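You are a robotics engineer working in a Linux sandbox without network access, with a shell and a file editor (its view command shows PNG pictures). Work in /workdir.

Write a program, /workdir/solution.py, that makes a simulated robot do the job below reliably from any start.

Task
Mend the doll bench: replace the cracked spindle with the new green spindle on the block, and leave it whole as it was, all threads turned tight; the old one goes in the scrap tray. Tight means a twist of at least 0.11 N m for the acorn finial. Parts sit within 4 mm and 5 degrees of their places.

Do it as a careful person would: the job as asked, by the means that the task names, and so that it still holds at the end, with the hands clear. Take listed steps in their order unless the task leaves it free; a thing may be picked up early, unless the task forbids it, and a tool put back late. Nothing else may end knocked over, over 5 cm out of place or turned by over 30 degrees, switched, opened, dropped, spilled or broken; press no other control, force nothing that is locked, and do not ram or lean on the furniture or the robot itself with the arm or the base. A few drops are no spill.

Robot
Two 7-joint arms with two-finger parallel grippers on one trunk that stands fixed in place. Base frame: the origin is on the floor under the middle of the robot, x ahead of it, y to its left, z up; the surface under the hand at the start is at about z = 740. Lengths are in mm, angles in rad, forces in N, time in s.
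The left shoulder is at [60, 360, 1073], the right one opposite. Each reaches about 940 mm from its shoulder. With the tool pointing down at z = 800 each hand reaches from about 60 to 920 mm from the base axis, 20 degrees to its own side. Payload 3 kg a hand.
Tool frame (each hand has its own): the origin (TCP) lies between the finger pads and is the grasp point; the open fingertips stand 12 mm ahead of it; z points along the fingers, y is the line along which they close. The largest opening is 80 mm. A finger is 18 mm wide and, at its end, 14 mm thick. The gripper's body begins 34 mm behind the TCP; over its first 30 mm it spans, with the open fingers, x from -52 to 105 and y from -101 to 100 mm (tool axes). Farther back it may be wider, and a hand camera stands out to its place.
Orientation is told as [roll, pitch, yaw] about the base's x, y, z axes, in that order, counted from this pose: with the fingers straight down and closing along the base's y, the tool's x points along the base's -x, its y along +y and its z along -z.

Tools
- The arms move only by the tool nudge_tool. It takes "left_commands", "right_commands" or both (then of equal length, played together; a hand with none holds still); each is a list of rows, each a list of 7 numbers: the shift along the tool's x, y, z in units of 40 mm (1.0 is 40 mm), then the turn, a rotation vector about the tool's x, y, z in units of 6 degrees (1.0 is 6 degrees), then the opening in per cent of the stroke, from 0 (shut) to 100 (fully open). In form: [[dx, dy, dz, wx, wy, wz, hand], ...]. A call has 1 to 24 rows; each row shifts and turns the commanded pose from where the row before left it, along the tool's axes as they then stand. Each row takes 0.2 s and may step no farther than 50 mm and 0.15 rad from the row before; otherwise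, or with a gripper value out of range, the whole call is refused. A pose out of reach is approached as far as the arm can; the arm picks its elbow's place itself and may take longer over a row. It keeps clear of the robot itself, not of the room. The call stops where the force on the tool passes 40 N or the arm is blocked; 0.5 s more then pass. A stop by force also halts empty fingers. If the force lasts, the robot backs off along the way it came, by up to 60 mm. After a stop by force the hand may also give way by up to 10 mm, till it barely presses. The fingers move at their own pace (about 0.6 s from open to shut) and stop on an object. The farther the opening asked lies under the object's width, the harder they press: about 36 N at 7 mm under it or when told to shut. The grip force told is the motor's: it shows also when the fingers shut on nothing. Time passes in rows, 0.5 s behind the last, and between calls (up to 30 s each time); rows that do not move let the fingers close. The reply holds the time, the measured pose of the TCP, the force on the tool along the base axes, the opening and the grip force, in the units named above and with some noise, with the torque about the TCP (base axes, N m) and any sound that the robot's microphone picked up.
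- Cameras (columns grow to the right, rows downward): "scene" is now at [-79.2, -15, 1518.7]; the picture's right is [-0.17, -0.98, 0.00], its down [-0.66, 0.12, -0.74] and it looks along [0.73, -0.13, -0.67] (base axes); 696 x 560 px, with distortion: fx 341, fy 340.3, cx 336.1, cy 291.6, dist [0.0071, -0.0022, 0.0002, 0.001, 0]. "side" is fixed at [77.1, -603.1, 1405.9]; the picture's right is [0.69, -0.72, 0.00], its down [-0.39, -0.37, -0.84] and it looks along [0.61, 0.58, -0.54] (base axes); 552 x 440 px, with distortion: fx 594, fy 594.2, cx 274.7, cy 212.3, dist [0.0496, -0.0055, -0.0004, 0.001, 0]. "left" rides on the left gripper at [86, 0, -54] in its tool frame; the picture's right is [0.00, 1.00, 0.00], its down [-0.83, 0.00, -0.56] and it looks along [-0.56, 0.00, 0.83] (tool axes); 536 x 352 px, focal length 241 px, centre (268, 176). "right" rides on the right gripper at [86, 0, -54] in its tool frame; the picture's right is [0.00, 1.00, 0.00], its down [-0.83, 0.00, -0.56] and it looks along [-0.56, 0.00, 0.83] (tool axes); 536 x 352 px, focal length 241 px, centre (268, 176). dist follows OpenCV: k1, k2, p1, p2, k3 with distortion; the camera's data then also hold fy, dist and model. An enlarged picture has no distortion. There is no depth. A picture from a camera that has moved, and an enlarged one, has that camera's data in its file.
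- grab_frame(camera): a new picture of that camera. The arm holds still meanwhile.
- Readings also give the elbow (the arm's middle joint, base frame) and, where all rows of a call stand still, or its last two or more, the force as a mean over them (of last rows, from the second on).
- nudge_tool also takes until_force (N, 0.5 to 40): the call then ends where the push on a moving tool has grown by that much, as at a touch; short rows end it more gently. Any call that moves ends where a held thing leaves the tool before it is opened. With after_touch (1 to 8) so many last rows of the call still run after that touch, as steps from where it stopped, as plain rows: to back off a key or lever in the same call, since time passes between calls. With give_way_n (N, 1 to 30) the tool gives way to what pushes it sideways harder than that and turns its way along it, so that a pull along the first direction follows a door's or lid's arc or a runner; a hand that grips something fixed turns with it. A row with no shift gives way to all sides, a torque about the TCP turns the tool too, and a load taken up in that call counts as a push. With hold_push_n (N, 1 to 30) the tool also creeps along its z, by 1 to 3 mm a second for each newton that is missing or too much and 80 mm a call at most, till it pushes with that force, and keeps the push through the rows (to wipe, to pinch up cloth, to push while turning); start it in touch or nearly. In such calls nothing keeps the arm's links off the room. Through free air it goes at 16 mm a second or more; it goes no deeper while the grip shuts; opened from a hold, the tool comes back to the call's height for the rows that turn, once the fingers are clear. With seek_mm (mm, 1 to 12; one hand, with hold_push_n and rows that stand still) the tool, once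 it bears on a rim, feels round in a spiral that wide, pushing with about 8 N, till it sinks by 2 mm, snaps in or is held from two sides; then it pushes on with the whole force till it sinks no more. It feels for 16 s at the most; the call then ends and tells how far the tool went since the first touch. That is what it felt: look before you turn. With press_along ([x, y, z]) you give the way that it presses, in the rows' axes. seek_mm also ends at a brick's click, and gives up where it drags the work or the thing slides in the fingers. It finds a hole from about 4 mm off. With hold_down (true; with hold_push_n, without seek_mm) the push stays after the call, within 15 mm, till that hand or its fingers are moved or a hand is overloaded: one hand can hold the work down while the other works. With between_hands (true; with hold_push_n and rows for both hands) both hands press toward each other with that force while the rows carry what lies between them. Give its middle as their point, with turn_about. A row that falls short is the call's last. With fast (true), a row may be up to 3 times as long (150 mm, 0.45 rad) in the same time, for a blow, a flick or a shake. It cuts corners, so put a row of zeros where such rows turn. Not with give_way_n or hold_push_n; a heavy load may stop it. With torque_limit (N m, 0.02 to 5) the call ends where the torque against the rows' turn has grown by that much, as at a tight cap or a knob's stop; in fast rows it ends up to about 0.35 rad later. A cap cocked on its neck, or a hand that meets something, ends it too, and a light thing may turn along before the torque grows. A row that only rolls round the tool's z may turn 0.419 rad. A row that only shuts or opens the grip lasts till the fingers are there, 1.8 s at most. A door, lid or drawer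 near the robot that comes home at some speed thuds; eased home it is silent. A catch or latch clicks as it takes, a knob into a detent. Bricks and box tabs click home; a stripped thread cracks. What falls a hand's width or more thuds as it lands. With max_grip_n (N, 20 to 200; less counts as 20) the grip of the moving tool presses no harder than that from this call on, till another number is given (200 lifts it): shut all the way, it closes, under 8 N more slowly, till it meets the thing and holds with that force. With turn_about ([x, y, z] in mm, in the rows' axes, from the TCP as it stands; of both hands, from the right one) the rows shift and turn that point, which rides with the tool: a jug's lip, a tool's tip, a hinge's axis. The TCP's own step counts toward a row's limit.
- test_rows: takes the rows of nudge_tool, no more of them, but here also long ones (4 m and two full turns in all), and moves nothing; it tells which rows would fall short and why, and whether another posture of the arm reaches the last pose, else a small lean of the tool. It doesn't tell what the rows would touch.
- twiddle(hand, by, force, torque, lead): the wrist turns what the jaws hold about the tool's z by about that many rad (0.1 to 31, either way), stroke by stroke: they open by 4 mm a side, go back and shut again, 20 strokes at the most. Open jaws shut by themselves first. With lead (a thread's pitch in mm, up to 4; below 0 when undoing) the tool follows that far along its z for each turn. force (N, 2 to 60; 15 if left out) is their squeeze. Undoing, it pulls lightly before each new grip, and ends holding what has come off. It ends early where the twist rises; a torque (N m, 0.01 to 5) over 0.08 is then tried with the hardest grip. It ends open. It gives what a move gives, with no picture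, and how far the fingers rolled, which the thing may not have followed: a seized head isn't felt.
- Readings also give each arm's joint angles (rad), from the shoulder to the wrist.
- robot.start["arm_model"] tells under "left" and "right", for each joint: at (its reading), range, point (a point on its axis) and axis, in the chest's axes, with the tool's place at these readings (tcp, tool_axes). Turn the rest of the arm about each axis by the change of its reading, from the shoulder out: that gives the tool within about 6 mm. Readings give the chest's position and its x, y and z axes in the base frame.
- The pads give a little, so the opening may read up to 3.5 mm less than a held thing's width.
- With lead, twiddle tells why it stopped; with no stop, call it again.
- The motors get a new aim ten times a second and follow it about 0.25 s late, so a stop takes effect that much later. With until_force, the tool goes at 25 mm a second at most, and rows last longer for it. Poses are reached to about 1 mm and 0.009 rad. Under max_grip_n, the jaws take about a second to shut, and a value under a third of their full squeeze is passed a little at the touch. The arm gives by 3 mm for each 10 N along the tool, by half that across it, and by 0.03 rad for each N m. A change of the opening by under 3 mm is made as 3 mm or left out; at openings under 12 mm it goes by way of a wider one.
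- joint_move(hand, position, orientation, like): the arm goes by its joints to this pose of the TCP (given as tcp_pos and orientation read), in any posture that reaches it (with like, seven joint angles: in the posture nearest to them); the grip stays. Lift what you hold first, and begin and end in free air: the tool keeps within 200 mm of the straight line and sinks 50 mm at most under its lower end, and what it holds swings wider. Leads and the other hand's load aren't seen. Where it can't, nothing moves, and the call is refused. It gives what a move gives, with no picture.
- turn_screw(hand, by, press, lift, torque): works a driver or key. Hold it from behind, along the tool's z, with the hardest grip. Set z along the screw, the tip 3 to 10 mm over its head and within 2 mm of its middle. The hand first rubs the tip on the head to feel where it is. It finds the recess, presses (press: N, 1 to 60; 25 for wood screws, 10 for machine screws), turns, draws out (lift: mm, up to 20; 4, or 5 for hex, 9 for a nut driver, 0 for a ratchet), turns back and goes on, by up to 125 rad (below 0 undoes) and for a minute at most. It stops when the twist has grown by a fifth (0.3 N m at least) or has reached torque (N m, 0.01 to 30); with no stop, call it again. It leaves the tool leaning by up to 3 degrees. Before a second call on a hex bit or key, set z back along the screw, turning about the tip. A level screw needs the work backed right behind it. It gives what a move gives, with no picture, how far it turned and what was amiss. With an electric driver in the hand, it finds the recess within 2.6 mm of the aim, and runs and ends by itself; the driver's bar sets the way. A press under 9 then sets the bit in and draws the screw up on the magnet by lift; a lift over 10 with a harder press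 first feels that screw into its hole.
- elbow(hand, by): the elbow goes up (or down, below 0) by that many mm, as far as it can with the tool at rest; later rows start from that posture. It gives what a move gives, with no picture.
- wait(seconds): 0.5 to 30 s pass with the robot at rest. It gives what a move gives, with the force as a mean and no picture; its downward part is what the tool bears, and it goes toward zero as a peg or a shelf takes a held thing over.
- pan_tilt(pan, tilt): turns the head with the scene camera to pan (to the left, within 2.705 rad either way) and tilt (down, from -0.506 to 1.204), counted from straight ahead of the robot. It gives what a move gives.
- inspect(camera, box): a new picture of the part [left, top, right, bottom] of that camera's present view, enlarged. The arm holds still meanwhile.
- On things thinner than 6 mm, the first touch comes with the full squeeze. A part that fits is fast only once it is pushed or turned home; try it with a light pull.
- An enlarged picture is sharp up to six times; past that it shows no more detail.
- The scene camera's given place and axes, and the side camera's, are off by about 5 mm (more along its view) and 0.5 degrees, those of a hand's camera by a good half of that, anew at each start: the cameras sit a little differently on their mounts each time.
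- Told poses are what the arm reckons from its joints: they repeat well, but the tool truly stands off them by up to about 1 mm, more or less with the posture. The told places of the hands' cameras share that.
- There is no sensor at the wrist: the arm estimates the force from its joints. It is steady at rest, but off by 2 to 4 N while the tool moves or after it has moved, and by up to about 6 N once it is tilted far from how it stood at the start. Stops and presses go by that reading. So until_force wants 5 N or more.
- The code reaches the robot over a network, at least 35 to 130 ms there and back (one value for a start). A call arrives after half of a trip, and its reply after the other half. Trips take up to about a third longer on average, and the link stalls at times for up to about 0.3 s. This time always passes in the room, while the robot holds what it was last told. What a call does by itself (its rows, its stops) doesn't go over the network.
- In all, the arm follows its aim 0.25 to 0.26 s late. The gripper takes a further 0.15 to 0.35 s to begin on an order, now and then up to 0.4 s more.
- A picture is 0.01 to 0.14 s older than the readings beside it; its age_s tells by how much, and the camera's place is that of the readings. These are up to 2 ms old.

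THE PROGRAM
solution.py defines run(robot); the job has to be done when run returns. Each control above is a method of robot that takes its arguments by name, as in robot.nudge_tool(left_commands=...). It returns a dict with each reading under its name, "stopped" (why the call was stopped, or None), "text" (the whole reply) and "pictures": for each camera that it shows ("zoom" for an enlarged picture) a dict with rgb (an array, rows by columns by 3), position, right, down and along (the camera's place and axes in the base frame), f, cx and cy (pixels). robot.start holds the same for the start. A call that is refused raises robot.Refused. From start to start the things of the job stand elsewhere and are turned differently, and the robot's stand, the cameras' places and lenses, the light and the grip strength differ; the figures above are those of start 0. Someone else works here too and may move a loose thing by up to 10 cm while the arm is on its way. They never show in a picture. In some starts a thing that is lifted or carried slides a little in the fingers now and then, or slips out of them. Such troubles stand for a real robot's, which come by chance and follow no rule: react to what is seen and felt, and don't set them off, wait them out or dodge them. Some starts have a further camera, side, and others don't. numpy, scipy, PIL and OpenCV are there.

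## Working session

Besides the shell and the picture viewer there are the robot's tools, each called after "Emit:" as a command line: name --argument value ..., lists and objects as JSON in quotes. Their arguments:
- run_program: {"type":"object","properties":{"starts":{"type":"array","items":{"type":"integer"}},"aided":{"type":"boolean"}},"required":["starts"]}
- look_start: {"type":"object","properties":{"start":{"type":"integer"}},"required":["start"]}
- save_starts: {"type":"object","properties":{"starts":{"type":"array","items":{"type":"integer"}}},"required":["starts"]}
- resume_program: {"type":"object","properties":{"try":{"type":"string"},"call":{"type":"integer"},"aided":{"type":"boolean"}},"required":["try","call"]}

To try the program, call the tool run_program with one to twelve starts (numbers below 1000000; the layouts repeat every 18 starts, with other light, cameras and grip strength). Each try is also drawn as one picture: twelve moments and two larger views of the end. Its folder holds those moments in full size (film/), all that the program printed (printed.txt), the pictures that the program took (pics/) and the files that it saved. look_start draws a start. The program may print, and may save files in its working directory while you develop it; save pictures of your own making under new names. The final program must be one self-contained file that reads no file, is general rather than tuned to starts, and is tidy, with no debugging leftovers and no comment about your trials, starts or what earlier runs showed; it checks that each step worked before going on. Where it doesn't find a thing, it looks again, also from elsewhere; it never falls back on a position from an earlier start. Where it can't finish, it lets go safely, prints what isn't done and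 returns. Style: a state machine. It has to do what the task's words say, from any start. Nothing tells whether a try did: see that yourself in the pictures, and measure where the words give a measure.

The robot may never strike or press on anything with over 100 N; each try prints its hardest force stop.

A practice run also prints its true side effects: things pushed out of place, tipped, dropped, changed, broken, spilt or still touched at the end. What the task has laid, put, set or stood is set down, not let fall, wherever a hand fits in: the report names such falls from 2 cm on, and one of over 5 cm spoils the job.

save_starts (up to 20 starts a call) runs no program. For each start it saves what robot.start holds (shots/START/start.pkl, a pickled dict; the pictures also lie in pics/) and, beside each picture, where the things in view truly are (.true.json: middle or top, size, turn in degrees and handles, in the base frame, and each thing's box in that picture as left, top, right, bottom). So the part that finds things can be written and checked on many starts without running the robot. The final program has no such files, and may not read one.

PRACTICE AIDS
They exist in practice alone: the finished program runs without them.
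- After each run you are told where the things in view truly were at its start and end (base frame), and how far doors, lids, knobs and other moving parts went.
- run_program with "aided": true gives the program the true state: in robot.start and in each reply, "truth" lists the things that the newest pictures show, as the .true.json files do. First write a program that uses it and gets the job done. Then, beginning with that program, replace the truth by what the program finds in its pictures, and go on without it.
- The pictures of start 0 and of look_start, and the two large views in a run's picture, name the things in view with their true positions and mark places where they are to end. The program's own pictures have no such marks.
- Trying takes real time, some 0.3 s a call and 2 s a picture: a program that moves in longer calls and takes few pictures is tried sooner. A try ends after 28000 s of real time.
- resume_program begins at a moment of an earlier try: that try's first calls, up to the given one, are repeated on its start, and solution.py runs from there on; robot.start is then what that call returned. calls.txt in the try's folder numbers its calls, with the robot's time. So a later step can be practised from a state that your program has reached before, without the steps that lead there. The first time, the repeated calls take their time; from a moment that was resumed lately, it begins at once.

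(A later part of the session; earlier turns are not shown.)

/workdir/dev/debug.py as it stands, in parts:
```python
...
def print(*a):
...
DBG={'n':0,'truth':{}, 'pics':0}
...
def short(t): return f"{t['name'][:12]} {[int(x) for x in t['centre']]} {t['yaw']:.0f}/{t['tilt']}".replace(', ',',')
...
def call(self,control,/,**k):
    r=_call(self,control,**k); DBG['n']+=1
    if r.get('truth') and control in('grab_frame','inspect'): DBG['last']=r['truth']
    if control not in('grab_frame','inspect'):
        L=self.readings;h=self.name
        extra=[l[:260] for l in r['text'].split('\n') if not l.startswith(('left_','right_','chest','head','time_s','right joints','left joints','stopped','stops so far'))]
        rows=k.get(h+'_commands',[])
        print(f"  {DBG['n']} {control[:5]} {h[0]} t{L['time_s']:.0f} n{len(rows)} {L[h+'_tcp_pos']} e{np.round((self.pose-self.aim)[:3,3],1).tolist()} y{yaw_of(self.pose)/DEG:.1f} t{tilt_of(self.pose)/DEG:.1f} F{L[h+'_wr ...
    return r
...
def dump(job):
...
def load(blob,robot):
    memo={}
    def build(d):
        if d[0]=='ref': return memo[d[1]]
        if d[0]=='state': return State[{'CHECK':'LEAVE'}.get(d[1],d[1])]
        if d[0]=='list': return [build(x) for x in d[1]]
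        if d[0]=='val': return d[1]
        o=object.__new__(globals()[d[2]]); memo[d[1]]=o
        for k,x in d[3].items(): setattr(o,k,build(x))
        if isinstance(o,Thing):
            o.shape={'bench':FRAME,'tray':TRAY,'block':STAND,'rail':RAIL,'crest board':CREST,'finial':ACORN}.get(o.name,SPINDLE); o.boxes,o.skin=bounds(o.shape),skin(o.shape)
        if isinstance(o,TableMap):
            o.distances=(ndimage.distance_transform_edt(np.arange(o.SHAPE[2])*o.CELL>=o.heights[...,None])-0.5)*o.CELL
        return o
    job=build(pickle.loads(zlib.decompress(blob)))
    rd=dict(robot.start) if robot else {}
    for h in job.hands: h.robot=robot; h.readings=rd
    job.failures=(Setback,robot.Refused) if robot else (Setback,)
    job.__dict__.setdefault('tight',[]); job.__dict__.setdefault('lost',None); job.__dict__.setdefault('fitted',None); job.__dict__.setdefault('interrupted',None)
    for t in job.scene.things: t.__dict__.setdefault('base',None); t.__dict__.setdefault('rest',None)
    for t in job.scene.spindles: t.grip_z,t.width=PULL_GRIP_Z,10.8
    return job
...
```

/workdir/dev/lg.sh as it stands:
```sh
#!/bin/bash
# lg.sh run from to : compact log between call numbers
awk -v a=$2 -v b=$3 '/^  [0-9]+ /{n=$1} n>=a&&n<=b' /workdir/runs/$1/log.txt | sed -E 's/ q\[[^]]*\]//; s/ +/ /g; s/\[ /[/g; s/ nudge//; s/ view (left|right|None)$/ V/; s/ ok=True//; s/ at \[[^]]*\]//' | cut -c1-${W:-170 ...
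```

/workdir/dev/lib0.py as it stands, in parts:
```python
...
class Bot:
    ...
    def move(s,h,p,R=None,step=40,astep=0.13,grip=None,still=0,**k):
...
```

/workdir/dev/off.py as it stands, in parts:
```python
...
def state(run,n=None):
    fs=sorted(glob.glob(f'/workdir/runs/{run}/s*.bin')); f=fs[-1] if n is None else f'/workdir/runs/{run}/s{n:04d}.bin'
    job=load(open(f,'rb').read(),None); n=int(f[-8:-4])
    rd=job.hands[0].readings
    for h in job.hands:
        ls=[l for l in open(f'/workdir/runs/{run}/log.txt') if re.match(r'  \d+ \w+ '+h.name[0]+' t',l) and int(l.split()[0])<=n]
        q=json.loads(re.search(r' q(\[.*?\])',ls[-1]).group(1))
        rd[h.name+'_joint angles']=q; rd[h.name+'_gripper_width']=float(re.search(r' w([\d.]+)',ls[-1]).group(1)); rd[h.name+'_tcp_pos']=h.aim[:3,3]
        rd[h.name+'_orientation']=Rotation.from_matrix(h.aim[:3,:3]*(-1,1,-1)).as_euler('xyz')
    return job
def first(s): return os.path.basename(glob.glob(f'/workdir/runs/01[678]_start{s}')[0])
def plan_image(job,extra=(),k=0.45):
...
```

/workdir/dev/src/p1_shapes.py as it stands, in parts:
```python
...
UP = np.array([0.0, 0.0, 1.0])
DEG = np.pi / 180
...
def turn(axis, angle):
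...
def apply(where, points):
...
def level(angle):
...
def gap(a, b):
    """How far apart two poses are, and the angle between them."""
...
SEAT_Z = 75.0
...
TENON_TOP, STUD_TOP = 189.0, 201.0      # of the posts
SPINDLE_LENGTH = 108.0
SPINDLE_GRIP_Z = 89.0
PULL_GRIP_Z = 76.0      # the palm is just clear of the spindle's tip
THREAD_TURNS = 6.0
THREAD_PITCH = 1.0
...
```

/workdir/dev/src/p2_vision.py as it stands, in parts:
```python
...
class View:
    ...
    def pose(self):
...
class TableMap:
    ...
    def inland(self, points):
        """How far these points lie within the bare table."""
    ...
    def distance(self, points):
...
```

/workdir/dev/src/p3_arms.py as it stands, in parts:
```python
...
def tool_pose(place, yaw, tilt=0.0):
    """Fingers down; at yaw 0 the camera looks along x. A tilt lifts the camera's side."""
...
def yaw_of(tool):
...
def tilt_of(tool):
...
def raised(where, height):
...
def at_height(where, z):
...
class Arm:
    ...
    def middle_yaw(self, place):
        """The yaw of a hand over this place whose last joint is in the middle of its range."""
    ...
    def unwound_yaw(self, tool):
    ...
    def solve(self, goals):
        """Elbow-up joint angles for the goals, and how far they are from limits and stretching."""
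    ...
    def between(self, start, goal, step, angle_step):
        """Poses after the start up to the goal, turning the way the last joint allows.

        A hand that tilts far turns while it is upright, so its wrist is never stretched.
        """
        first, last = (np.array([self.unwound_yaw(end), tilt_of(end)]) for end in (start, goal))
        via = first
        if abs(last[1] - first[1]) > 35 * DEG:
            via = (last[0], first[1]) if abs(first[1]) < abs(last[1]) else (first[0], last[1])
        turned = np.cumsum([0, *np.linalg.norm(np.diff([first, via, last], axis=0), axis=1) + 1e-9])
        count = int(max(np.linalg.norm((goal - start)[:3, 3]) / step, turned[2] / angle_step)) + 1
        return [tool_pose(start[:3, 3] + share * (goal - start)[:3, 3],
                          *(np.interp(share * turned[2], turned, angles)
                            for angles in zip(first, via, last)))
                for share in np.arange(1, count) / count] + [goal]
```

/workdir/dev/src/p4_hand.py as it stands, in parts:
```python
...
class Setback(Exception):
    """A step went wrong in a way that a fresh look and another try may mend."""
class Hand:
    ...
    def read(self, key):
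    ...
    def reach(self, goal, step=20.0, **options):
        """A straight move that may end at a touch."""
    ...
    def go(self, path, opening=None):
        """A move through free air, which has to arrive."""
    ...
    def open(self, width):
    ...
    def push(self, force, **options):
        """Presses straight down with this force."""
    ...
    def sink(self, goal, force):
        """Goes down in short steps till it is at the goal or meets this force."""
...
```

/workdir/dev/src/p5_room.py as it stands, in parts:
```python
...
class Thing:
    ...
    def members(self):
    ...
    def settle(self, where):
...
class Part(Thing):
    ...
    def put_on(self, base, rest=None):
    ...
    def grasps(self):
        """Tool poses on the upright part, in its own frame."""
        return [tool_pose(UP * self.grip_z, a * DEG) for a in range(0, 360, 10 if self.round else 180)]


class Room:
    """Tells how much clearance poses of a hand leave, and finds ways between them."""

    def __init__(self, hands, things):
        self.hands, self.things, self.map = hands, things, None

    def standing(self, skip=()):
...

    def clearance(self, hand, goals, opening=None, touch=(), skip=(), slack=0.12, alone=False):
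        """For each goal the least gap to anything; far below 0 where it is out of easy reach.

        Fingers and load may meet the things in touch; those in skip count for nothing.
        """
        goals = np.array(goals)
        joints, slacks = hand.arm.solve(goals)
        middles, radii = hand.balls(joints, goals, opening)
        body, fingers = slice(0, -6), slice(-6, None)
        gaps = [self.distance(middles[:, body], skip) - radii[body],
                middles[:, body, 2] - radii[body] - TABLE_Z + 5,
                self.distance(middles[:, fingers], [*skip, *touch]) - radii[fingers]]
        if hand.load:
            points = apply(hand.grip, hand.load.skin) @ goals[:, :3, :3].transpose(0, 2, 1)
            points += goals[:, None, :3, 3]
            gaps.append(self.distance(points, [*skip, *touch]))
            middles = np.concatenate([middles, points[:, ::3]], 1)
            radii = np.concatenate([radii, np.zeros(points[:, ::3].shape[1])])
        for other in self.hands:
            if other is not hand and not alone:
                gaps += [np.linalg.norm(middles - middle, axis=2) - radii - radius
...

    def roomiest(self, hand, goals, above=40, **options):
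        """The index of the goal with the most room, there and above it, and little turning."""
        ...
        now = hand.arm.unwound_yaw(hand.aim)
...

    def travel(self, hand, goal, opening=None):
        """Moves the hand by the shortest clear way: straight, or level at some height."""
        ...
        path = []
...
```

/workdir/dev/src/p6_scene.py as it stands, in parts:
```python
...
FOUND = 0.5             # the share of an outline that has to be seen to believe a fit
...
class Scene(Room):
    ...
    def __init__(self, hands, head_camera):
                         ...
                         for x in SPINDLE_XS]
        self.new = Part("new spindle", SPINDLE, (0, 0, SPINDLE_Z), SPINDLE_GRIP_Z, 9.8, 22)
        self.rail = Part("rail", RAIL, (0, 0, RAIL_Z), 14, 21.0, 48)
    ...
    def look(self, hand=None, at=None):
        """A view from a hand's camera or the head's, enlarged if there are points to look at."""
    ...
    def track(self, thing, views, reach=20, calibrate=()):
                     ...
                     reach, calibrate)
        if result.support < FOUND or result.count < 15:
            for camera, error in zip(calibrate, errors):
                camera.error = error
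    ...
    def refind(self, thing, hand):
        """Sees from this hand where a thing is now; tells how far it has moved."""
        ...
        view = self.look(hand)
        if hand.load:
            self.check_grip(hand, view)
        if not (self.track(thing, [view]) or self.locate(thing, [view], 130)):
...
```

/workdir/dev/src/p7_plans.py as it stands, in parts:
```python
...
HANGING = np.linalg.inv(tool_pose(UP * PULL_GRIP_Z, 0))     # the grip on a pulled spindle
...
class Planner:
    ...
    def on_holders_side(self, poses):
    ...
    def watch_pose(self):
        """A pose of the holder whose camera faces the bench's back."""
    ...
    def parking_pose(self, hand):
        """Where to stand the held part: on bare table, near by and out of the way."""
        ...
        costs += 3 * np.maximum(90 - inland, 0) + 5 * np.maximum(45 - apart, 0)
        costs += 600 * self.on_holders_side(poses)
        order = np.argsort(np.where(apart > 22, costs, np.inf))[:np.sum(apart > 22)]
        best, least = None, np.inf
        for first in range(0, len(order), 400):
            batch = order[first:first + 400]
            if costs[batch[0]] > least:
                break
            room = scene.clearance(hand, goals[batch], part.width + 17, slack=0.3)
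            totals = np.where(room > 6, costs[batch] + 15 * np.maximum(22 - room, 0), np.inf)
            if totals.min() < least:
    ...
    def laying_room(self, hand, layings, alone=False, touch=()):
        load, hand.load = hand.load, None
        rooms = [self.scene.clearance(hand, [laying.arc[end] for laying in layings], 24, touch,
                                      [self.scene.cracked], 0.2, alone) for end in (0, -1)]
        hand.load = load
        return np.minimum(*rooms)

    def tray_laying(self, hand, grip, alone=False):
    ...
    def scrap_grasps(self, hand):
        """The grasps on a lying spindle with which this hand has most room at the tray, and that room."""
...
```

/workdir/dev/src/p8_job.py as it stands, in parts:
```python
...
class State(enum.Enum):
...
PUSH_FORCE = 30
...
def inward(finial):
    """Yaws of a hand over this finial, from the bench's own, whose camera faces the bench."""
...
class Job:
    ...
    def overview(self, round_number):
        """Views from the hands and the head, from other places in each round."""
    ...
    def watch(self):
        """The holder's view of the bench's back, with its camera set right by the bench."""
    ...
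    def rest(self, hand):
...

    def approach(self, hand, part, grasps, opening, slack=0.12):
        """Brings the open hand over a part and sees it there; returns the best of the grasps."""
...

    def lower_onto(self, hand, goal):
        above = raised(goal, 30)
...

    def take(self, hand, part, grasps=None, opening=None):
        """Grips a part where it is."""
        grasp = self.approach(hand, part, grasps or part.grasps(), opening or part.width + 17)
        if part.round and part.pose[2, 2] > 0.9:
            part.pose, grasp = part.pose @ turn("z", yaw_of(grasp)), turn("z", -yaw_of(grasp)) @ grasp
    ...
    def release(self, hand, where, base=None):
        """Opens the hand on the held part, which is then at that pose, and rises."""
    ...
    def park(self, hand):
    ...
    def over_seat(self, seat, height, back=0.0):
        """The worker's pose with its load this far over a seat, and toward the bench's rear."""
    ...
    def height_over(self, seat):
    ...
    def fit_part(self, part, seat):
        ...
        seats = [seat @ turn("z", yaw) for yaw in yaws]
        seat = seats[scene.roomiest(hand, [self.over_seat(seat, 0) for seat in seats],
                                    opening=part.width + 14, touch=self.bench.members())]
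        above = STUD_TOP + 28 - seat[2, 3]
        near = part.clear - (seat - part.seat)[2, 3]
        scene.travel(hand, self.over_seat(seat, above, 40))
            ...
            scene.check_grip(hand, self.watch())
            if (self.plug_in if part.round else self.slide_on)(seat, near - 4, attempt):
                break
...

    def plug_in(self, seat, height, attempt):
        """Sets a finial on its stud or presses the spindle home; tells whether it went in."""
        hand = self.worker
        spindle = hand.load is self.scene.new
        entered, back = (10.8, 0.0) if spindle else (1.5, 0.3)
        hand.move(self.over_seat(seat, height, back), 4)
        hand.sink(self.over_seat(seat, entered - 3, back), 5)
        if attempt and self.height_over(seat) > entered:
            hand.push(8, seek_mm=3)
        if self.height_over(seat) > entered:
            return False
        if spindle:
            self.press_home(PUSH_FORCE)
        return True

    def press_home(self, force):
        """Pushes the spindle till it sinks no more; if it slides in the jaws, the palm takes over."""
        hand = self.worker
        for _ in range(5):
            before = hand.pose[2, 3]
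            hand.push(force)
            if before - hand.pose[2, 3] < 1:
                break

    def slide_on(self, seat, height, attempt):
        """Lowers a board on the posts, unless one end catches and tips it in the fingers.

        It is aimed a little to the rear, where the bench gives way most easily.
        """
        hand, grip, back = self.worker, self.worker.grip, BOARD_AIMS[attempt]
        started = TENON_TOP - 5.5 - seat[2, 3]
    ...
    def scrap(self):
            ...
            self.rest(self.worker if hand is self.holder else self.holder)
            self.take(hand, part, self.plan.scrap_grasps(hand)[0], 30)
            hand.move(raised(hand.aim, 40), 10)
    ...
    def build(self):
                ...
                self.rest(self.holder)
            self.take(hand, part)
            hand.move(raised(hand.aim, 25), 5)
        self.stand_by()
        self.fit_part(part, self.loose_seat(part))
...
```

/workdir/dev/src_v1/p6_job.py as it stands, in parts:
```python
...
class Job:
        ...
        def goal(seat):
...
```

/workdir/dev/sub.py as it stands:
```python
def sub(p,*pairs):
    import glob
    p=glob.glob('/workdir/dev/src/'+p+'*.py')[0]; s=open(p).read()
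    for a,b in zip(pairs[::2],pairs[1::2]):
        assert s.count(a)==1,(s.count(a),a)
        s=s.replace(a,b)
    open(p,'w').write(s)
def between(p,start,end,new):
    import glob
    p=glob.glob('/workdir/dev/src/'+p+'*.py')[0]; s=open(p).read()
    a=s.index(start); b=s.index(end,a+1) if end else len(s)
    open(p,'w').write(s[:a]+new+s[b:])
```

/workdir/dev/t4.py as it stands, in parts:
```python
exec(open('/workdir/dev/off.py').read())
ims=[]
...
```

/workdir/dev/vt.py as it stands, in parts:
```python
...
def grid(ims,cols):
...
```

```bash
cd /workdir; cat > /tmp/e1.py <<'EOF'
exec(open('/workdir/dev/sub.py').read())
sub('p1','''SPINDLE_GRIP_Z = 89.0
PULL_GRIP_Z = 76.0      # the palm is just clear of the spindle's tip
''','''SPINDLE_GRIP_Z = 76.0                   # the palm is just clear of the spindle's tip
''')
sub('p7','PULL_GRIP_Z','SPINDLE_GRIP_Z')
sub('p6','PULL_GRIP_Z','SPINDLE_GRIP_Z','SPINDLE_GRIP_Z, 9.8, 22','SPINDLE_GRIP_Z, 10.8, 22',
'''        if result.support < FOUND or result.count < 15:
''','''        needed = FOUND if gap(foot, result.pose)[0] > 4 else 0.6 * FOUND
        if result.support < needed or result.count < 15:
''')
sub('p5','''        return [tool_pose(UP * self.grip_z, a * DEG) for a in range(0, 360, 10 if self.round else 180)]
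''','''        return [tool_pose(UP * self.grip_z, a * DEG) for a in range(0, 360, 10 if self.round else 180)]

    def awkward_grasps(self):
        """Tilted and off-centre ones, good enough to fetch the part out of a tight spot."""
        xs = [0] if self.round else range(-75, 76, 25)
        return [tool_pose((x, 0, self.grip_z + 0.08 * abs(tilt)), yaw * DEG, tilt * DEG)
                for x in xs for tilt in (-25, -12, 0, 15, 30, 42)
                for yaw in range(0, 360, 15 if self.round else 180)]
''')
between('p5','    def roomiest(self','    def travel(self','''    def access(self, hand, goals, **options):
        """The room that the hand has at each goal and on its way down to it."""
        return np.minimum(self.clearance(hand, goals, **options),
                          self.clearance(hand, [raised(goal, 40) for goal in goals], **options))

    def roomiest(self, hand, goals, costs=0, **options):
        """The index of the goal with the most room and little turning."""
        room = self.access(hand, goals, **options)
        if room.max() < -2:
            raise Setback(f"the {hand.name} hand has no room at {goals[0][:3, 3].round()}")
        now = hand.arm.unwound_yaw(hand.aim)
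        turning = np.array([abs(hand.arm.unwound_yaw(goal) - now) for goal in goals])
        return int(np.argmax(np.where(room < -2, -np.inf, np.minimum(room, 25) - 1.5 * turning - costs)))

''')
between('p8','    def approach(self','    def lower_onto(self','''    def approach(self, hand, part, grasps, opening, others=()):
        """Brings the open hand over a part and sees it there; returns the best of the grasps.

        The other grasps serve only where there is no room for the first.
        """
        scene, options = self.scene, {"opening": opening, "skip": [part]}
        for _ in range(4):
            cramped = others and scene.access(hand, part.pose @ grasps, **options).max() < 2
            choice = others if cramped else grasps
            costs = [abs(grasp[0, 3]) / 5 + abs(tilt_of(grasp)) * 12 if cramped else 0 for grasp in choice]
            grasp = choice[scene.roomiest(hand, part.pose @ choice, costs, **options)]
            scene.travel(hand, raised(part.pose @ grasp, 62), opening)
            if scene.refind(self.bench if part.base is self.bench else part, hand) < 8:
                return grasp
        raise Setback(f"the {part.name} keeps moving")

''')
sub('p8','''    def take(self, hand, part, grasps=None, opening=None):
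        """Grips a part where it is."""
        grasp = self.approach(hand, part, grasps or part.grasps(), opening or part.width + 17)
''','''    def take(self, hand, part, grasps, others=()):
        """Grips a part where it is."""
        grasp = self.approach(hand, part, grasps, max(part.width + 17, 30), others)
''',
'self.take(hand, part, self.plan.scrap_grasps(hand)[0], 30)','self.take(hand, part, self.plan.scrap_grasps(hand)[0])',
'''            self.take(hand, part)
            hand.move(raised(hand.aim, 25), 5)
''','''            self.take(hand, part, part.grasps(), [] if part is scene.new else part.awkward_grasps())
            hand.move(raised(hand.aim, 25), 5)
        if abs(hand.grip[0, 2]) > 0.17 or abs(hand.grip[0, 3]) > 15:
            self.park(hand)
            return State.BUILD
''',
'''            self.take(hand, part)
            self.press_home(PUSH_FORCE + 6)
''','''            self.take(hand, part, part.grasps())
            self.press_home(PUSH_FORCE + 6)
''',
'(self.plug_in if part.round else self.slide_on)(seat, near - 4, attempt)','enter(seat, near - 4, attempt)',
'''        above = STUD_TOP + 28 - seat[2, 3]
''','''        enter = self.plug_in if part is scene.new else self.set_on if part.round else self.slide_on
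        above = STUD_TOP + 28 - seat[2, 3]
''')
between('p8','    def plug_in(self','    def slide_on(self','''    def plug_in(self, seat, height, attempt):
        """Presses the spindle into its hole; tells whether it went in."""
        hand = self.worker
        hand.move(self.over_seat(seat, height), 4)
        hand.sink(self.over_seat(seat, 8), 5)
        if attempt:
            hand.push(8, seek_mm=3)
        self.press_home(PUSH_FORCE)
        hand.grip = HANGING
        return self.height_over(seat) < 8

    def press_home(self, force):
        """Pushes ever harder on the spindle, with the palm, till it sinks no more at this force."""
        hand = self.worker
        for share in (0.5, 0.75, 1, 1, 1, 1):
            before = hand.pose[2, 3]
            hand.push(share * force)
            if share == 1 and before - hand.pose[2, 3] < 1:
                break

    def set_on(self, seat, height, attempt):
        """Sets a finial on its stud; tells whether the stud has entered it."""
        hand = self.worker
        hand.move(self.over_seat(seat, height, 0.3), 4)
        hand.sink(self.over_seat(seat, -1.5, 0.3), 5)
        if attempt and self.height_over(seat) > 1.5:
            hand.push(8, seek_mm=3)
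        return self.height_over(seat) <= 1.5

''')
sub('p7','''        costs += 600 * self.on_holders_side(poses)
''','''        costs += 600 * self.on_holders_side(poses)
        costs += 2 * np.maximum(220 - scene.bench.distance(poses[:, :3, 3] + 60 * UP), 0)
        costs += 2 * np.maximum(np.linalg.norm((poses[:, :3, 3] - hand.arm.shoulder)[:, :2], axis=1) - 700, 0)
        again = poses @ tool_pose(UP * part.grip_z, yaw_of(np.linalg.inv(hand.grip)))
''',
'''            room = scene.clearance(hand, goals[batch], part.width + 17, slack=0.3)
''','''            room = np.minimum(*(scene.clearance(hand, each[batch], part.width + 17, slack=0.3, laden=False)
                                for each in (goals, again)))
''',
'''        load, hand.load = hand.load, None
        rooms = [self.scene.clearance(hand, [laying.arc[end] for laying in layings], 24, touch,
                                      [self.scene.cracked], 0.2, alone) for end in (0, -1)]
        hand.load = load
        return np.minimum(*rooms)
''','''        return np.minimum(*(self.scene.clearance(hand, [laying.arc[end] for laying in layings], 24, touch,
                                                 [self.scene.cracked], 0.2, alone, laden=False)
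                            for end in (0, -1)))
''')
sub('p5','slack=0.12, alone=False):','slack=0.12, alone=False,\n                  laden=True):','        if hand.load:\n            points','        if hand.load and laden:\n            points')
EOF
python3 /tmp/e1.py; sed -i 's/for t in job.scene.spindles: t.grip_z,t.width=PULL_GRIP_Z,10.8/for t in job.scene.spindles+[job.scene.new]: t.grip_z,t.width=SPINDLE_GRIP_Z,10.8/' dev/debug.py
cat > dev/parktest.py <<'EOF'
exec(open('/workdir/dev/off.py').read())
import time
rng=np.random.default_rng(0)
ims=[]
for run in sys.argv[1:]:
    n=int([l.split()[4] for l in open(f'/workdir/runs/{run}/log.txt') if l.startswith('== take_apart')][1])
    job=state(run,n); sc=job.scene; h=job.worker; t=time.time()
    sc.finials[0].put_on(sc.bench,sc.finials[0].seat)
    parts=[*sc.finials,sc.crest,sc.rail]
    for p in parts:
        gs=[tool_pose(UP*p.grip_z,y) for y in inward(p)] if p.round else p.grasps()
        g=gs[sc.roomiest(h,p.pose@gs,opening=40,skip=[p])]
        h.aim=raised(p.pose@g,p.clear); h.load=p; h.grip=np.linalg.inv(tool_pose(UP*p.grip_z,0) if p.round else g); p.put_on(None)
        p.pose=job.plan.parking_pose(h); h.load=None
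    ims.append(plan_image(job,k=0.33)); t=time.time()-t
    # the holder at its watch pose
    o=job.holder; w=job.plan.watch_pose(); o.readings[o.name+'_joint angles']=o.arm.solve(w[None])[0][0]; o.readings[o.name+'_tcp_pos']=w[:3,3]; o.readings[o.name+'_orientation']=Rotation.from_matrix(w[:3,:3]*(-1,1,-1)).as_euler('xyz')
    out=[]
    for p in [sc.new]+parts[::-1]:
        c=sc.stand if p is sc.new else p
        P=c.pose; res=[0,0,0]
        for k in range(30):
            c.settle(pose(level(rng.uniform(0,6.3))*rng.uniform(40,100))@P)
            pts=apply(c.pose,c.skin)
            if sc.distance(np.vstack([pts,pts+40*UP]),c.members()).min()<8 or sc.map.inland(pts).min()<10: continue
            if sc.access(h,p.pose@p.grasps(),opening=p.width+17,skip=[p],alone=True).max()>2: res[0]+=1
            elif p is not sc.new and sc.access(h,p.pose@p.awkward_grasps(),opening=p.width+17,skip=[p],alone=True).max()>-2: res[1]+=1
            else: res[2]+=1
        c.settle(P); out.append(res); p.put_on(sc.bench,p.seat)
    print(run,round(t,1),out)
cv2.imwrite('/workdir/pics/a.png',grid(ims,3))
EOF
python3 dev/parktest.py 039_start101{2,3,4,5} 041_start10{16,17,18,19,20}
```

```text
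039_start1012 1.1 [[20, 0, 0], [6, 4, 0], [16, 4, 1], [25, 0, 0], [26, 0, 0]]
039_start1013 1.0 [[20, 0, 0], [5, 0, 0], [16, 2, 7], [24, 3, 0], [27, 1, 0]]
039_start1014 1.0 [[17, 0, 0], [6, 1, 0], [17, 4, 0], [22, 4, 0], [28, 1, 0]]
039_start1015 0.9 [[13, 0, 0], [8, 7, 4], [14, 0, 0], [9, 6, 0], [23, 3, 0]]
041_start1016 1.0 [[14, 0, 3], [3, 1, 0], [21, 3, 5], [29, 0, 0], [21, 0, 0]]
041_start1017 1.1 [[12, 0, 0], [24, 1, 0], [7, 1, 0], [25, 0, 0], [22, 4, 0]]
041_start1018 1.0 [[13, 0, 0], [3, 1, 6], [13, 2, 0], [23, 0, 0], [30, 0, 0]]
041_start1019 0.8 [[6, 0, 15], [6, 7, 6], [19, 3, 0], [26, 0, 0], [29, 0, 0]]
041_start1020 0.8 [[12, 0, 0], [6, 10, 0], [9, 1, 6], [21, 3, 0], [19, 2, 0]]
```

View /workdir/pics/a.png

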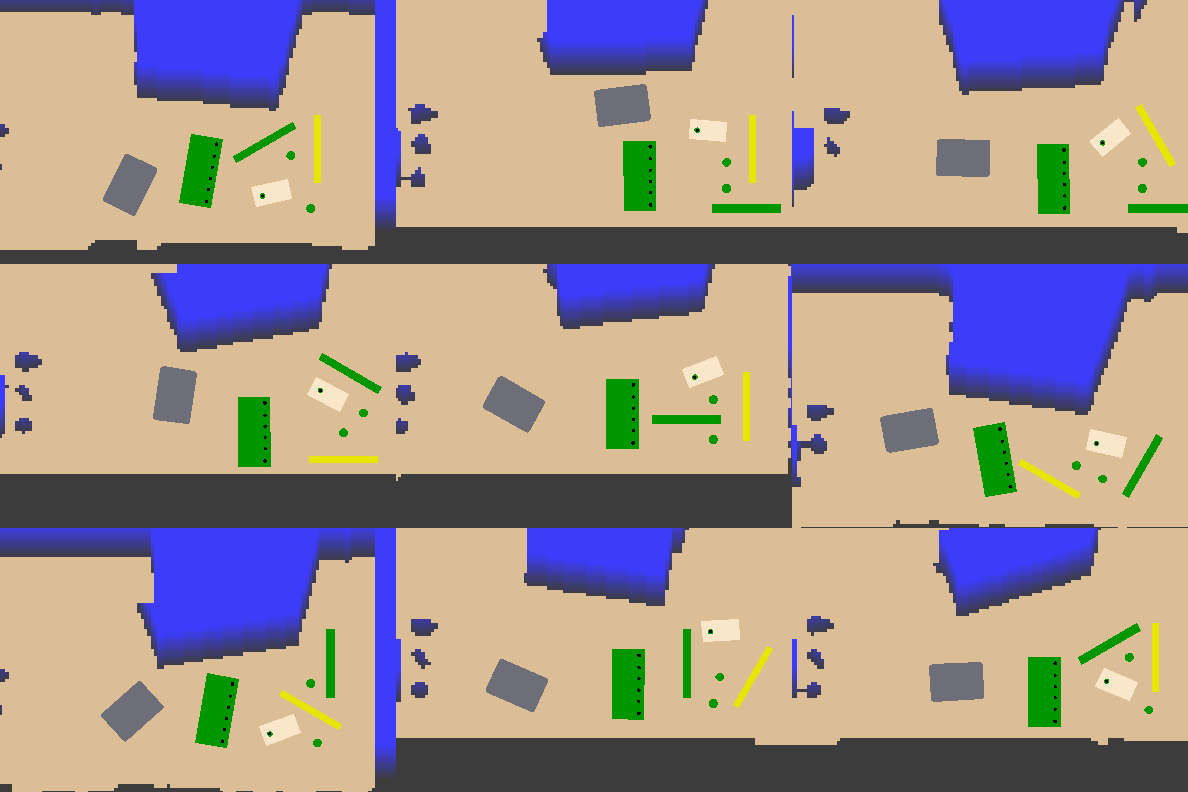

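```bash
cd /workdir; python3 dev/build.py resume=041_start1017:282 rec=2 stop=tighten
```

```text
(no output)
```

Emit:
resume_program --try "runs/041_start1017" --call 282 --aided true

```text
start 1017: the program ran to its end; ended at 575 s after 41 calls; force stops 1, the hardest at 40 N; side effects: none; picture: runs/042_start1017/film.png
truly, at the start (base frame, mm): doll bench seat middle [558.0, -110.0, 841.0], turned -121.0 degrees; green spindle middle [612.0, -83.0, 857.0], turned -121.0 degrees; green spindle middle [595.0, -112.0, 857.0], turned -121.0 degrees; green spindle middle [588.0, -417.0, 806.0], turned -102.0 degrees; green spindle middle [560.0, -170.0, 857.0], turned -121.0 degrees; spindle rail middle [586.0, -127.0, 907.0], turned -121.0 degrees; yellow crest board middle [586.0, -127.0, 933.0], turned -121.0 degrees; acorn finial middle [631.0, -51.0, 946.0], turned -121.0 degrees; acorn finial middle [541.0, -202.0, 946.0], turned -121.0 degrees; cracked spindle middle [577.0, -141.0, 857.0], turned -121.0 degrees; doll scrap top [625.0, 142.0, 744.0], turned -80.0 degrees; block middle [582.0, -445.0, 752.0], turned -102.0 degrees
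truly, at the end (base frame, mm): doll bench seat middle [542.0, -113.0, 841.0], turned -170.0 degrees; green spindle middle [598.0, -136.0, 857.0], turned -170.0 degrees; green spindle middle [565.0, -142.0, 857.0], turned -170.0 degrees; green spindle middle [531.0, -147.0, 857.0], turned -41.0 degrees; green spindle middle [498.0, -153.0, 857.0], turned -170.0 degrees; spindle rail middle [548.0, -144.0, 907.0], turned -170.0 degrees; yellow crest board middle [548.0, -145.0, 933.0], turned -170.0 degrees; acorn finial middle [611.0, -204.0, 756.0], turned -113.0 degrees; acorn finial middle [461.0, -160.0, 952.0], turned 104.0 degrees; cracked spindle middle [625.0, 142.0, 750.0], turned 7.0 degrees; doll scrap top [625.0, 149.0, 744.0], turned -80.0 degrees; scrap tray middle [625.0, 149.0, 756.0], turned -80.0 degrees; leaflet middle [799.0, -200.0, 873.0], turned -98.0 degrees; blue jar middle [575.0, 410.0, 755.0], turned -90.0 degrees; red jar middle [475.0, 420.0, 755.0], turned -90.0 degrees
truly, parts that move: kit box inner wall turns from 90 (shut) to 0 (open) degrees: -0 at the start, -0 to -0 on the way, -0 at the end
Trying to fit the new spindle, the rail, the crest board and the finials: the right hand was stopped: stopped in row 24 (right hand): the held thing left the tool; the commanded pose is now the measured one.
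Trying to fit the new spindle, the rail, the crest board and the finials: the right hand has no clear way to [ 610. -205.  821.].
```

```bash
cd /workdir; W=135 dev/lg.sh 042_start1017 294 345 | grep -v ' V$' | head -40
```

```text
 search finial s0.92 [572.04 -271.26 740. ]
 track finial s0.95 n62 moved [-0.01 0.11 0. ] -0.00 ERR [-1.99 -1.15 -0.7 ] acorn finial [574,-270,756] 97/0
== build after call 294 t=525.7 cpu=2
 295 r t530 n11 [571.6,-271.4,819.8] e[-0.4,-0.3,-0.6] y-50.2 t29.9 F[0.1,-0.5,1.1] Tz-0.13 w39.7 g0.1 
 track finial s1.00 n80 moved [2.79 0.12 0. ] -0.00 ERR [0.74 -0.55 -0.7 ] acorn finial [574,-270,756] 97/0
 297 r t532 n7 [575.0,-270.5,758.2] e[0.3,0.1,-0.2] y-50.2 t29.9 F[-0.7,-0.1,1.8] Tz0.01 w39.7 g0.0 
 298 r t534 n2 [574.9,-271.0,757.7] e[0.2,-0.4,-0.7] y-50.2 t29.9 F[-0.9,-0.4,1.1] Tz-0.05 w22.7 g33.7 
 299 r t536 n7 [574.5,-270.5,782.6] e[-0.2,0.1,-0.8] y-50.2 t29.9 F[-1.2,-0.2,1.8] Tz-0.18 w22.7 g33.9 
 300 r t538 n5 [480.3,-380.4,786.6] e[0.1,-0.0,-1.1] y-59.9 t30.0 F[-2.3,1.6,0.9] Tz-0.06 w22.7 g34.3 
 grip finial right s1.00 n78 shift [0. 0.23 0.03] pitch 0.0 foot [0. 0.23 0.03] used=False ERR [-0.7 -0.44 -0.63] tilt 0
 302 r t539 n4 [480.2,-380.4,764.8] e[-0.0,-0.0,-0.9] y-59.9 t30.0 F[-1.3,1.9,-0.6] Tz-0.1 w22.7 g33.9 
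 303 r t540 n4 [480.4,-380.2,757.6] e[0.2,0.2,0.6] y-59.9 t30.1 F[-2.4,-0.3,5.6] Tz0.09 w22.7 g33.9 
 304 r t542 n1 [480.3,-380.0,757.6] e[0.1,0.4,0.6] y-59.9 t30.0 F[-1.2,0.5,0.1] Tz0.08 w36.7 g0.0 
 305 r t544 n6 [480.2,-380.2,818.0] e[-0.0,0.2,-1.0] y-59.9 t30.0 F[-0.7,-1.2,0.1] Tz-0.2 w36.7 g0.0 
 track finial s1.00 n80 moved [-0.36 0.13 0. ] -0.00 ERR [-0.07 -0.62 -0.7 ] acorn finial [480,-379,756] 88/0
== build after call 306 t=543.8 cpu=2
 307 r t546 n5 [480.1,-379.4,817.5] e[0.2,0.2,-0.5] y-59.9 t0.1 F[-1.0,0.9,2.1] Tz-0.01 w39.7 g0.0 
 track finial s1.00 n91 moved [0.43 -0.3 0. ] 0.00 ERR [-0.12 -1.14 -0.7 ] acorn finial [480,-379,756] 88/0
 309 r t548 n7 [479.7,-380.1,755.0] e[-0.2,0.0,-1.0] y-59.9 t0.1 F[-0.4,-0.5,0.4] Tz-0.16 w39.7 g0.0 
 310 r t549 n2 [479.7,-380.1,755.0] e[-0.2,0.0,-1.0] y-59.9 t0.1 F[-0.3,-0.5,0.4] Tz-0.16 w22.7 g33.9 
 311 r t551 n7 [479.3,-380.0,780.1] e[-0.6,0.1,-0.9] y-59.9 t0.1 F[-0.7,0.3,0.6] Tz-0.42 w22.7 g34.1 
 312 r t556 n24 [617.4,-199.9,953.9] e[-0.4,0.2,-1.1] y-227.4 t-0.1 F[-2.0,-1.2,1.1] Tz-0.13 w0.0 g26.7 stopped in row 24 (right hand):
Trying to fit the new spindle, the rail, the crest board and the finials: the right hand was stopped: stopped in row 24 (right hand): t
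== recover after call 312 t=556.2 cpu=2
 313 r t558 n1 [617.4,-200.1,953.7] e[0.0,-0.2,-0.2] y-227.6 t-0.2 F[-1.2,-0.9,1.0] Tz-0.03 w24.0 g0.1 
 314 r t560 n7 [617.4,-200.4,1003.6] e[0.0,-0.5,-0.3] y-227.6 t-0.2 F[-0.2,0.3,0.7] Tz-0.33 w24.0 g0.0 
 315 l t560 n1 [512.0,67.1,990.6] e[0.1,0.0,0.0] y-80.6 t-42.1 F[0.1,-1.8,-2.3] Tz0.18 w79.9 g0.1 
 316 l t562 n6 [512.0,67.4,1040.4] e[0.1,0.3,-0.2] y-80.6 t-42.1 F[-0.3,-2.5,-0.8] Tz0.11 w79.9 g0.0 
 317 l t566 n17 [519.7,250.0,1199.9] e[-0.3,0.0,-0.1] y0.2 t0.1 F[-0.4,-2.1,0.1] Tz-0.07 w79.9 g0.0 
 318 r t570 n18 [519.9,-249.5,1199.3] e[-0.1,0.5,-0.7] y0.0 t-0.1 F[-1.0,-0.5,0.8] Tz-0.08 w79.7 g0.2 
 ODD finial held=False believed [617. -200. 755.] truth acorn finial [611,-204,756] -113/0
 track bench s0.88 n552 moved [0.59 0.05 0. ] -0.34 ERR [1.28 0.39] -0.76
 track tray s0.62 n454 moved [-0.39 0.33 0. ] -0.29 ERR [0.92 5.63 6. ] cracked spin [625,142,750] 7/92
 track block s0.85 n184 moved [-0.25 -0.24 0. ] 0.44 ERR [-29.04 -243.33 -4. ] acorn finial [611,-204,756] -113/0
 322 l t575 n17 [512.8,67.0,990.6] e[0.2,-0.1,0.6] y-80.9 t-41.8 F[-0.7,-1.1,-0.2] Tz-0.04 w79.9 g0.1 
 search finial s0.73 [609.49 -205.26 740. ]
 track finial s0.73 n32 moved [0.02 0.02 0. ] 0.00 ERR [-1.49 -1.25 -0.7 ] acorn finial [611,-204,756] -113/0
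== build after call 323 t=574.7 cpu=3
Trying to fit the new spindle, the rail, the crest board and the finials: the right hand has no clear way to [610. -205. 821.].
== recover after call 323 t=574.7 cpu=3
```

```bash
cd /workdir
cat > /tmp/a.py <<'EOF'
exec(open('/workdir/dev/off.py').read())
run='042_start1017'; job=state(run,323); sc=job.scene; h=job.worker
f=[f for f in sc.finials if f.base is None][0]
gs=f.awkward_grasps(); 
for alone in (False,True):
    r=sc.access(h,f.pose@gs,opening=40,skip=[f],alone=alone)
    for i in np.argsort(-r)[:6]: print(alone,round(yaw_of(f.pose@gs[i])/DEG),round(tilt_of(gs[i])/DEG),r[i].round(1), sc.clearance(h,[raised(f.pose@gs[i],z) for z in (0,40,62,100,150,200,300)],40,skip=[f],alone=alone).round(), h.arm.solve((f.pose@gs[i])[None])[0].round(2))
EOF
python3 /tmp/a.py
```

```text
False -111 42 11.9 [ 12.  17.  19.  23.  30.  38. 105.] [[0.2  0.63 0.   2.11 1.64 0.6  0.63]]
False -246 -25 4.1 [  4.  18.  28.  33.  41.  47. 107.] [[ 0.2   0.67  0.    1.98  0.68  0.71 -2.36]]
False -231 -25 1.6 [  2.  17.  22.  27.  35.  40. 104.] [[ 0.19  0.69  0.    1.91  0.54  0.82 -2.48]]
False -261 -25 0.5 [  0.  12.  21.  31.  41.  52. 110.] [[ 0.22  0.64  0.    2.04  0.84  0.6  -2.25]]
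False -126 42 -0.8 [ -1.   5.   9.   3.   7.  33. 103.] [[0.25 0.61 0.   2.12 1.98 0.48 0.57]]
False -111 30 -1.3 [  2.  -1.  -0.   5.  22.  39. 104.] [[0.27 0.62 0.   2.11 1.38 0.42 0.92]]
True -111 42 11.9 [ 12.  17.  19.  23.  30.  38. 105.] [[0.2  0.63 0.   2.11 1.64 0.6  0.63]]
True -246 -25 4.1 [  4.  18.  28.  33.  41.  47. 107.] [[ 0.2   0.67  0.    1.98  0.68  0.71 -2.36]]
True -231 -25 1.6 [  2.  17.  22.  27.  35.  40. 104.] [[ 0.19  0.69  0.    1.91  0.54  0.82 -2.48]]
True -261 -25 0.5 [  0.  12.  21.  31.  41.  52. 110.] [[ 0.22  0.64  0.    2.04  0.84  0.6  -2.25]]
True -126 42 -0.8 [ -1.   5.   9.   3.   7.  33. 103.] [[0.25 0.61 0.   2.12 1.98 0.48 0.57]]
True -111 30 -1.3 [  2.  -1.  -0.   5.  22.  39. 104.] [[0.27 0.62 0.   2.11 1.38 0.42 0.92]]
```

```bash
cd /workdir; cat > /tmp/a.py <<'EOF'
exec(open('/workdir/dev/off.py').read())
run='042_start1017'; job=state(run,323); sc=job.scene; h=job.worker
f=[f for f in sc.finials if f.base is None][0]
gs=f.awkward_grasps(); costs=[abs(tilt_of(g))*12 for g in gs]
g=gs[sc.roomiest(h,f.pose@gs,costs,opening=40,skip=[f])]; goal=raised(f.pose@g,62); print(yaw_of(goal)/DEG,tilt_of(goal)/DEG,h.aim[:3,3])
start=h.aim
for z in (1200,1050):
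    way=[start,at_height(start,z),at_height(goal,z),goal]
    path=sum((h.arm.between(a,b,15,.15) for a,b in zip(way,way[1:])),[start])
    print(sc.clearance(h,path,40,slack=0.03).round().astype(int).tolist())
    q,s=h.arm.solve(np.array(path)); print(q[s.argmin()].round(2),s.min())
EOF
python3 /tmp/a.py
```

```text
-111.43652076803629 42.0 [ 520. -250. 1200.]
[219, 219, 220, 216, 211, 207, 202, 196, 186, 177, 169, 163, 159, -197, -212, -207, -198, 151, 150, 148, 148, 148, 148, 148, 148, 148, 141, 128, 114, 101, 88, 75, 63, 53, 45, 39, 38, 35, 31, 30, 28, 26, 25, 21, 21, 19]
[ 0.27 -0.06  0.    1.81  0.    1.39  2.2 ] -0.12237111156458225
[219, 217, 205, 192, 180, 167, 155, 143, 131, 119, 108, 98, 101, 105, 105, 106, 107, 108, 109, 110, 112, 110, 107, -197, -212, -202, 99, 98, 97, 97, 84, 72, 61, 51, 43, 39, 38, 35, 30, 30, 28, 26, 25, 21, 21, 19]
[0.27 0.01 0.   2.11 0.   1.02 2.2 ] -0.12236627698175395
```

```bash
cd /workdir; cat > /tmp/e1.py <<'EOF'
exec(open('/workdir/dev/sub.py').read())
sub('p3','''        via = first
        if abs(last[1] - first[1]) > 35 * DEG:
            via = (last[0], first[1]) if abs(first[1]) < abs(last[1]) else (first[0], last[1])
''','''        via = first
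        if abs(last[1] - first[1]) > 28 * DEG:
            upright, tilted = sorted((first, last), key=lambda end: abs(end[1]))
            middle = self.middle_yaw((start + goal)[:3, 3] / 2)
            via = (np.clip(tilted[0], middle - 2.5, middle + 2.5), upright[1])
''')
between('p5','    def roomiest(self',None,'''    def by_room(self, hand, goals, costs=0, **options):
        """The indices of the goals with room, those with much of it and little turning first."""
        room = self.access(hand, goals, **options)
        if room.max() < -2:
            raise Setback(f"the {hand.name} hand has no room at {goals[0][:3, 3].round()}")
        now = hand.arm.unwound_yaw(hand.aim)
        turning = np.array([abs(hand.arm.unwound_yaw(goal) - now) for goal in goals])
        order = np.argsort(1.5 * turning + costs - np.minimum(room, 25))
        return order[room[order] >= -2]

    def way(self, hand, goal, opening=None):
        """The corners of the shortest clear way, straight or level at some height, or None."""
        start = hand.aim
        low, high = sorted((start[2, 3], goal[2, 3]))
        heights = [high, low] + [z for z in np.arange(low + 30, 1200, 40) if z < high]
        heights += list(np.arange(high + 30, 1200, 40))
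        ways = [[start, goal]]
        ways += [[start, at_height(start, z), at_height(goal, z), goal] for z in heights]
        best, most = None, -20
        for way in ways:
            path = sum((hand.arm.between(a, b, 15, 0.15) for a, b in zip(way, way[1:])), [start])
            room = self.clearance(hand, path, opening, slack=0.03)
            wanted = np.full(len(room), 22.0)
            for end, spot in ((0, start), (-1, goal)):
                away = np.linalg.norm((np.array(path) - spot)[:, :2, 3], axis=1)
                wanted = np.minimum(wanted, room[end] - 3 + 0.5 * away)
            lack = (room - wanted).min()
            if lack > most:
                best, most = way, lack
            if lack >= 0:
                break
        return best

    def travel(self, hand, goal, opening=None):
        way, path = self.way(hand, goal, opening), []
        if way is None:
            raise Setback(f"the {hand.name} hand has no clear way to {goal[:3, 3].round()}")
        for a, b in zip(way, way[1:]):
            if max(gap(a, b)) > 0.01 or b is goal:
                path += path[-1:] + hand.arm.between(a, b, 42, 0.14)
        hand.go(path, opening)
''')
sub('p8','''            grasp = choice[scene.roomiest(hand, part.pose @ choice, costs, **options)]
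''','''            for index in scene.by_room(hand, part.pose @ choice, costs, **options)[:12]:
                grasp = choice[index]
                if scene.way(hand, raised(part.pose @ grasp, 62), opening):
                    break
''','''        seat = seats[scene.roomiest(hand, [self.over_seat(seat, 0) for seat in seats],
                                    opening=part.width + 14, touch=self.bench.members())]
''','''        seat = seats[scene.by_room(hand, [self.over_seat(seat, 0) for seat in seats],
                                   opening=part.width + 14, touch=self.bench.members())[0]]
''')
EOF
python3 /tmp/e1.py; sed -i 's/sc.roomiest(h,p.pose@gs,opening=40,skip=\[p\])/sc.by_room(h,p.pose@gs,opening=40,skip=[p])[0]/' dev/parktest.py; grep '^==' runs/041_start1016/log.txt | sed -n 8,14p
cat > dev/x5.py <<'EOF'

def tr(job,key):
    job.scene.look(job.worker); job.scene.look()
    print('TRUTH',[short(t) for t in DBG['last'] if key in t['name'] and 'centre' in t])
def EXPERIMENT(job):
    sc=job.scene; h=job.worker
    job.rest(job.holder)
    # droop of boards held off-centre
    for part,key in ((sc.rail,'rail'),(sc.crest,'crest')):
        for x,z in ((50,part.grip_z),(88,14)):
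            try:
                job.take(h,part,[tool_pose((s*x,0,z),y) for s in (1,-1) for y in (0,np.pi)])
            except Setback as e: print('no',e); continue
            P=part.pose; a=h.aim; h.reach(raised(a,25),5); h.call('wait',seconds=1.5); print('droop',key,x); tr(job,key)
            h.reach(a,5); job.release(h,P)
    # a finial on its side
    f=sc.finials[0]
    job.take(h,f,[tool_pose(UP*18,y*DEG,-25*DEG) for y in range(0,360,15)])
    h.move(raised(h.aim,60)); g=h.grip; h.grip=np.linalg.inv(tool_pose(UP*22,0,50*DEG)); where=job.plan.parking_pose(h)
    sc.travel(h,raised(where@np.linalg.inv(h.grip),20)); job.release(h,where); tr(job,'acorn')
    # a finial on the seat
    f=sc.finials[1]
    job.take(h,f,[tool_pose(UP*18,y*DEG,30*DEG) for y in range(0,360,15)]); h.move(raised(h.aim,40))
    where=job.bench.pose@pose((70,-45,SEAT_Z))@turn('z',-np.pi/2)
    sc.travel(h,raised(where@np.linalg.inv(h.grip),40)); h.reach(raised(where@np.linalg.inv(h.grip),3),8); job.release(h,where); tr(job,'acorn')
    # spindle dropped just in front of its hole
    s=sc.new; job.take(h,s,s.grasps()); h.move(raised(h.aim,25),5)
    seats=[s.seat@turn('z',y*DEG) for y in range(0,360,10)]
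    seat=seats[sc.by_room(h,[job.over_seat(x,0) for x in seats],opening=25,touch=job.bench.members())[0]]
    sc.travel(h,job.over_seat(seat,166,-6)); h.open(20); h.load=None; s.pose=None; h.call('wait',seconds=2); tr(job,'green spindle')
    job.overview(0)
    box=apply(job.bench.pose,list(itertools.product((-150,150),(-150,150),(0,100))))
    sc.look(h,box); sc.look(job.holder,box); sc.look(None,box)
    sc.travel(job.holder,tool_pose(apply(job.bench.pose,(0,-90,0))+(-150,0,360),0)) if 0 else None
    job.watch(); sc.look(job.holder)
    open(f"s{DBG['n']:04d}.bin",'wb').write(dump(job))
EOF
python3 dev/build.py resume=041_start1016:$(grep '^== build' runs/041_start1016/log.txt | head -1 | cut -d' ' -f5) exp=dev/x5.py
```

```text
== take_apart after call 139 t=313.9 cpu=12
== pull after call 139 t=313.9 cpu=12
== scrap after call 158 t=341.9 cpu=12
== scrap after call 175 t=371.6 cpu=13
== build after call 175 t=371.6 cpu=13
== recover after call 197 t=402.4 cpu=13
== build after call 208 t=422.0 cpu=14
```

Emit:
resume_program --try "runs/041_start1016" --call 175 --aided true

```text
start 1016: the program ran to its end; ended at 501 s after 91 calls; force stops 0; side effects: none; picture: runs/043_start1016/film.png
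truly, at the start (base frame, mm): doll bench seat middle [737.0, -203.0, 841.0], turned -99.0 degrees; green spindle middle [777.0, -157.0, 857.0], turned -99.0 degrees; green spindle middle [772.0, -191.0, 857.0], turned -99.0 degrees; green spindle middle [789.0, -402.0, 806.0], turned -69.0 degrees; green spindle middle [762.0, -258.0, 857.0], turned -99.0 degrees; spindle rail middle [769.0, -207.0, 907.0], turned -99.0 degrees; yellow crest board middle [769.0, -207.0, 933.0], turned -99.0 degrees; acorn finial middle [782.0, -120.0, 946.0], turned -99.0 degrees; acorn finial middle [756.0, -294.0, 946.0], turned -99.0 degrees; cracked spindle middle [767.0, -224.0, 857.0], turned -99.0 degrees; doll scrap top [707.0, 141.0, 744.0], turned -121.0 degrees
truly, at the end (base frame, mm): doll bench seat middle [678.0, -185.0, 841.0], turned -180.0 degrees; green spindle middle [729.0, -217.0, 857.0], turned -180.0 degrees; green spindle middle [695.0, -218.0, 857.0], turned -180.0 degrees; green spindle middle [657.0, -308.0, 746.0], turned -108.0 degrees; green spindle middle [627.0, -218.0, 857.0], turned -180.0 degrees; spindle rail middle [780.0, -560.0, 746.0], turned -180.0 degrees; yellow crest board middle [659.0, -440.0, 760.0], turned -120.0 degrees; acorn finial middle [526.0, -402.0, 756.0], turned 98.0 degrees; acorn finial middle [607.0, -174.0, 832.0], turned 7.0 degrees; cracked spindle middle [719.0, 134.0, 750.0], turned -54.0 degrees; doll scrap top [712.0, 144.0, 744.0], turned -121.0 degrees
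truly, parts that move: kit box inner wall turns from 90 (shut) to 0 (open) degrees: -0 at the start, -0 to -0 on the way, -0 at the end
ERR Traceback (most recent call last):   File "solution.py", line 2087, in run     if EXPERIMENT: EXPERIMENT(job)                    ~~~~~~~~~~^^^^^   File "solution.py", line 2124, in EXPERIMENT     sc.look(h,box); sc.look(job.holder,box); sc.look(None,box)                                              ~~~~~~~^^^^^^^^^^   File "solution.py", line 902, in look     picture = call("inspect", camera=camera.name, box=camera.box(at, hand.pose))["pictures"]["zoom"]                                                                      ^^^^^^^^^ AttributeError: 'NoneType' object has no attribute 'pose'
```

```bash
cd /workdir; grep -E '^(TRUTH|droop|no)' runs/043_start1016/log.txt; tail -8 runs/043_start1016/log.txt | cut -c1-100
```

```text
droop rail 50
TRUTH ['spindle rail [780,-560,771] -180/0']
droop rail 88
TRUTH ['spindle rail [780,-560,771] -180/0']
droop crest 50
TRUTH ['yellow crest [659,-439,785] -120/0']
droop crest 88
TRUTH ['yellow crest [659,-440,785] -120/0']
TRUTH ['acorn finial [526,-402,756] 98/0', 'acorn finial [600,-320,756] -143/0']
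TRUTH ['acorn finial [526,-402,756] 98/0', 'acorn finial [607,-174,832] 7/0']
TRUTH ['green spindl [729,-217,857] -180/0', 'green spindl [695,-218,857] -180/0', 'green spindl [657,-308,746] -108/92', 'green spindl [627,-218,857] -180/0']
  260 nudge r t499 n2 [519.6,-249.6,1199.2] e[-0.4,0.4,-0.8] y-0.3 t0.1 F[-1.0,-0.6,-1.0] Tz0.12 w80
  261 nudge l t501 n7 [520.7,249.6,1199.8] e[0.7,-0.4,-0.2] y0.1 t0.0 F[-1.0,-0.8,-2.5] Tz0.09 w79.8
  262 view left
  263 view right
  264 view None
  265 view right
  266 view left
ERR Traceback (most recent call last):   File "solution.py", line 2087, in run     if EXPERIMENT: EX
```

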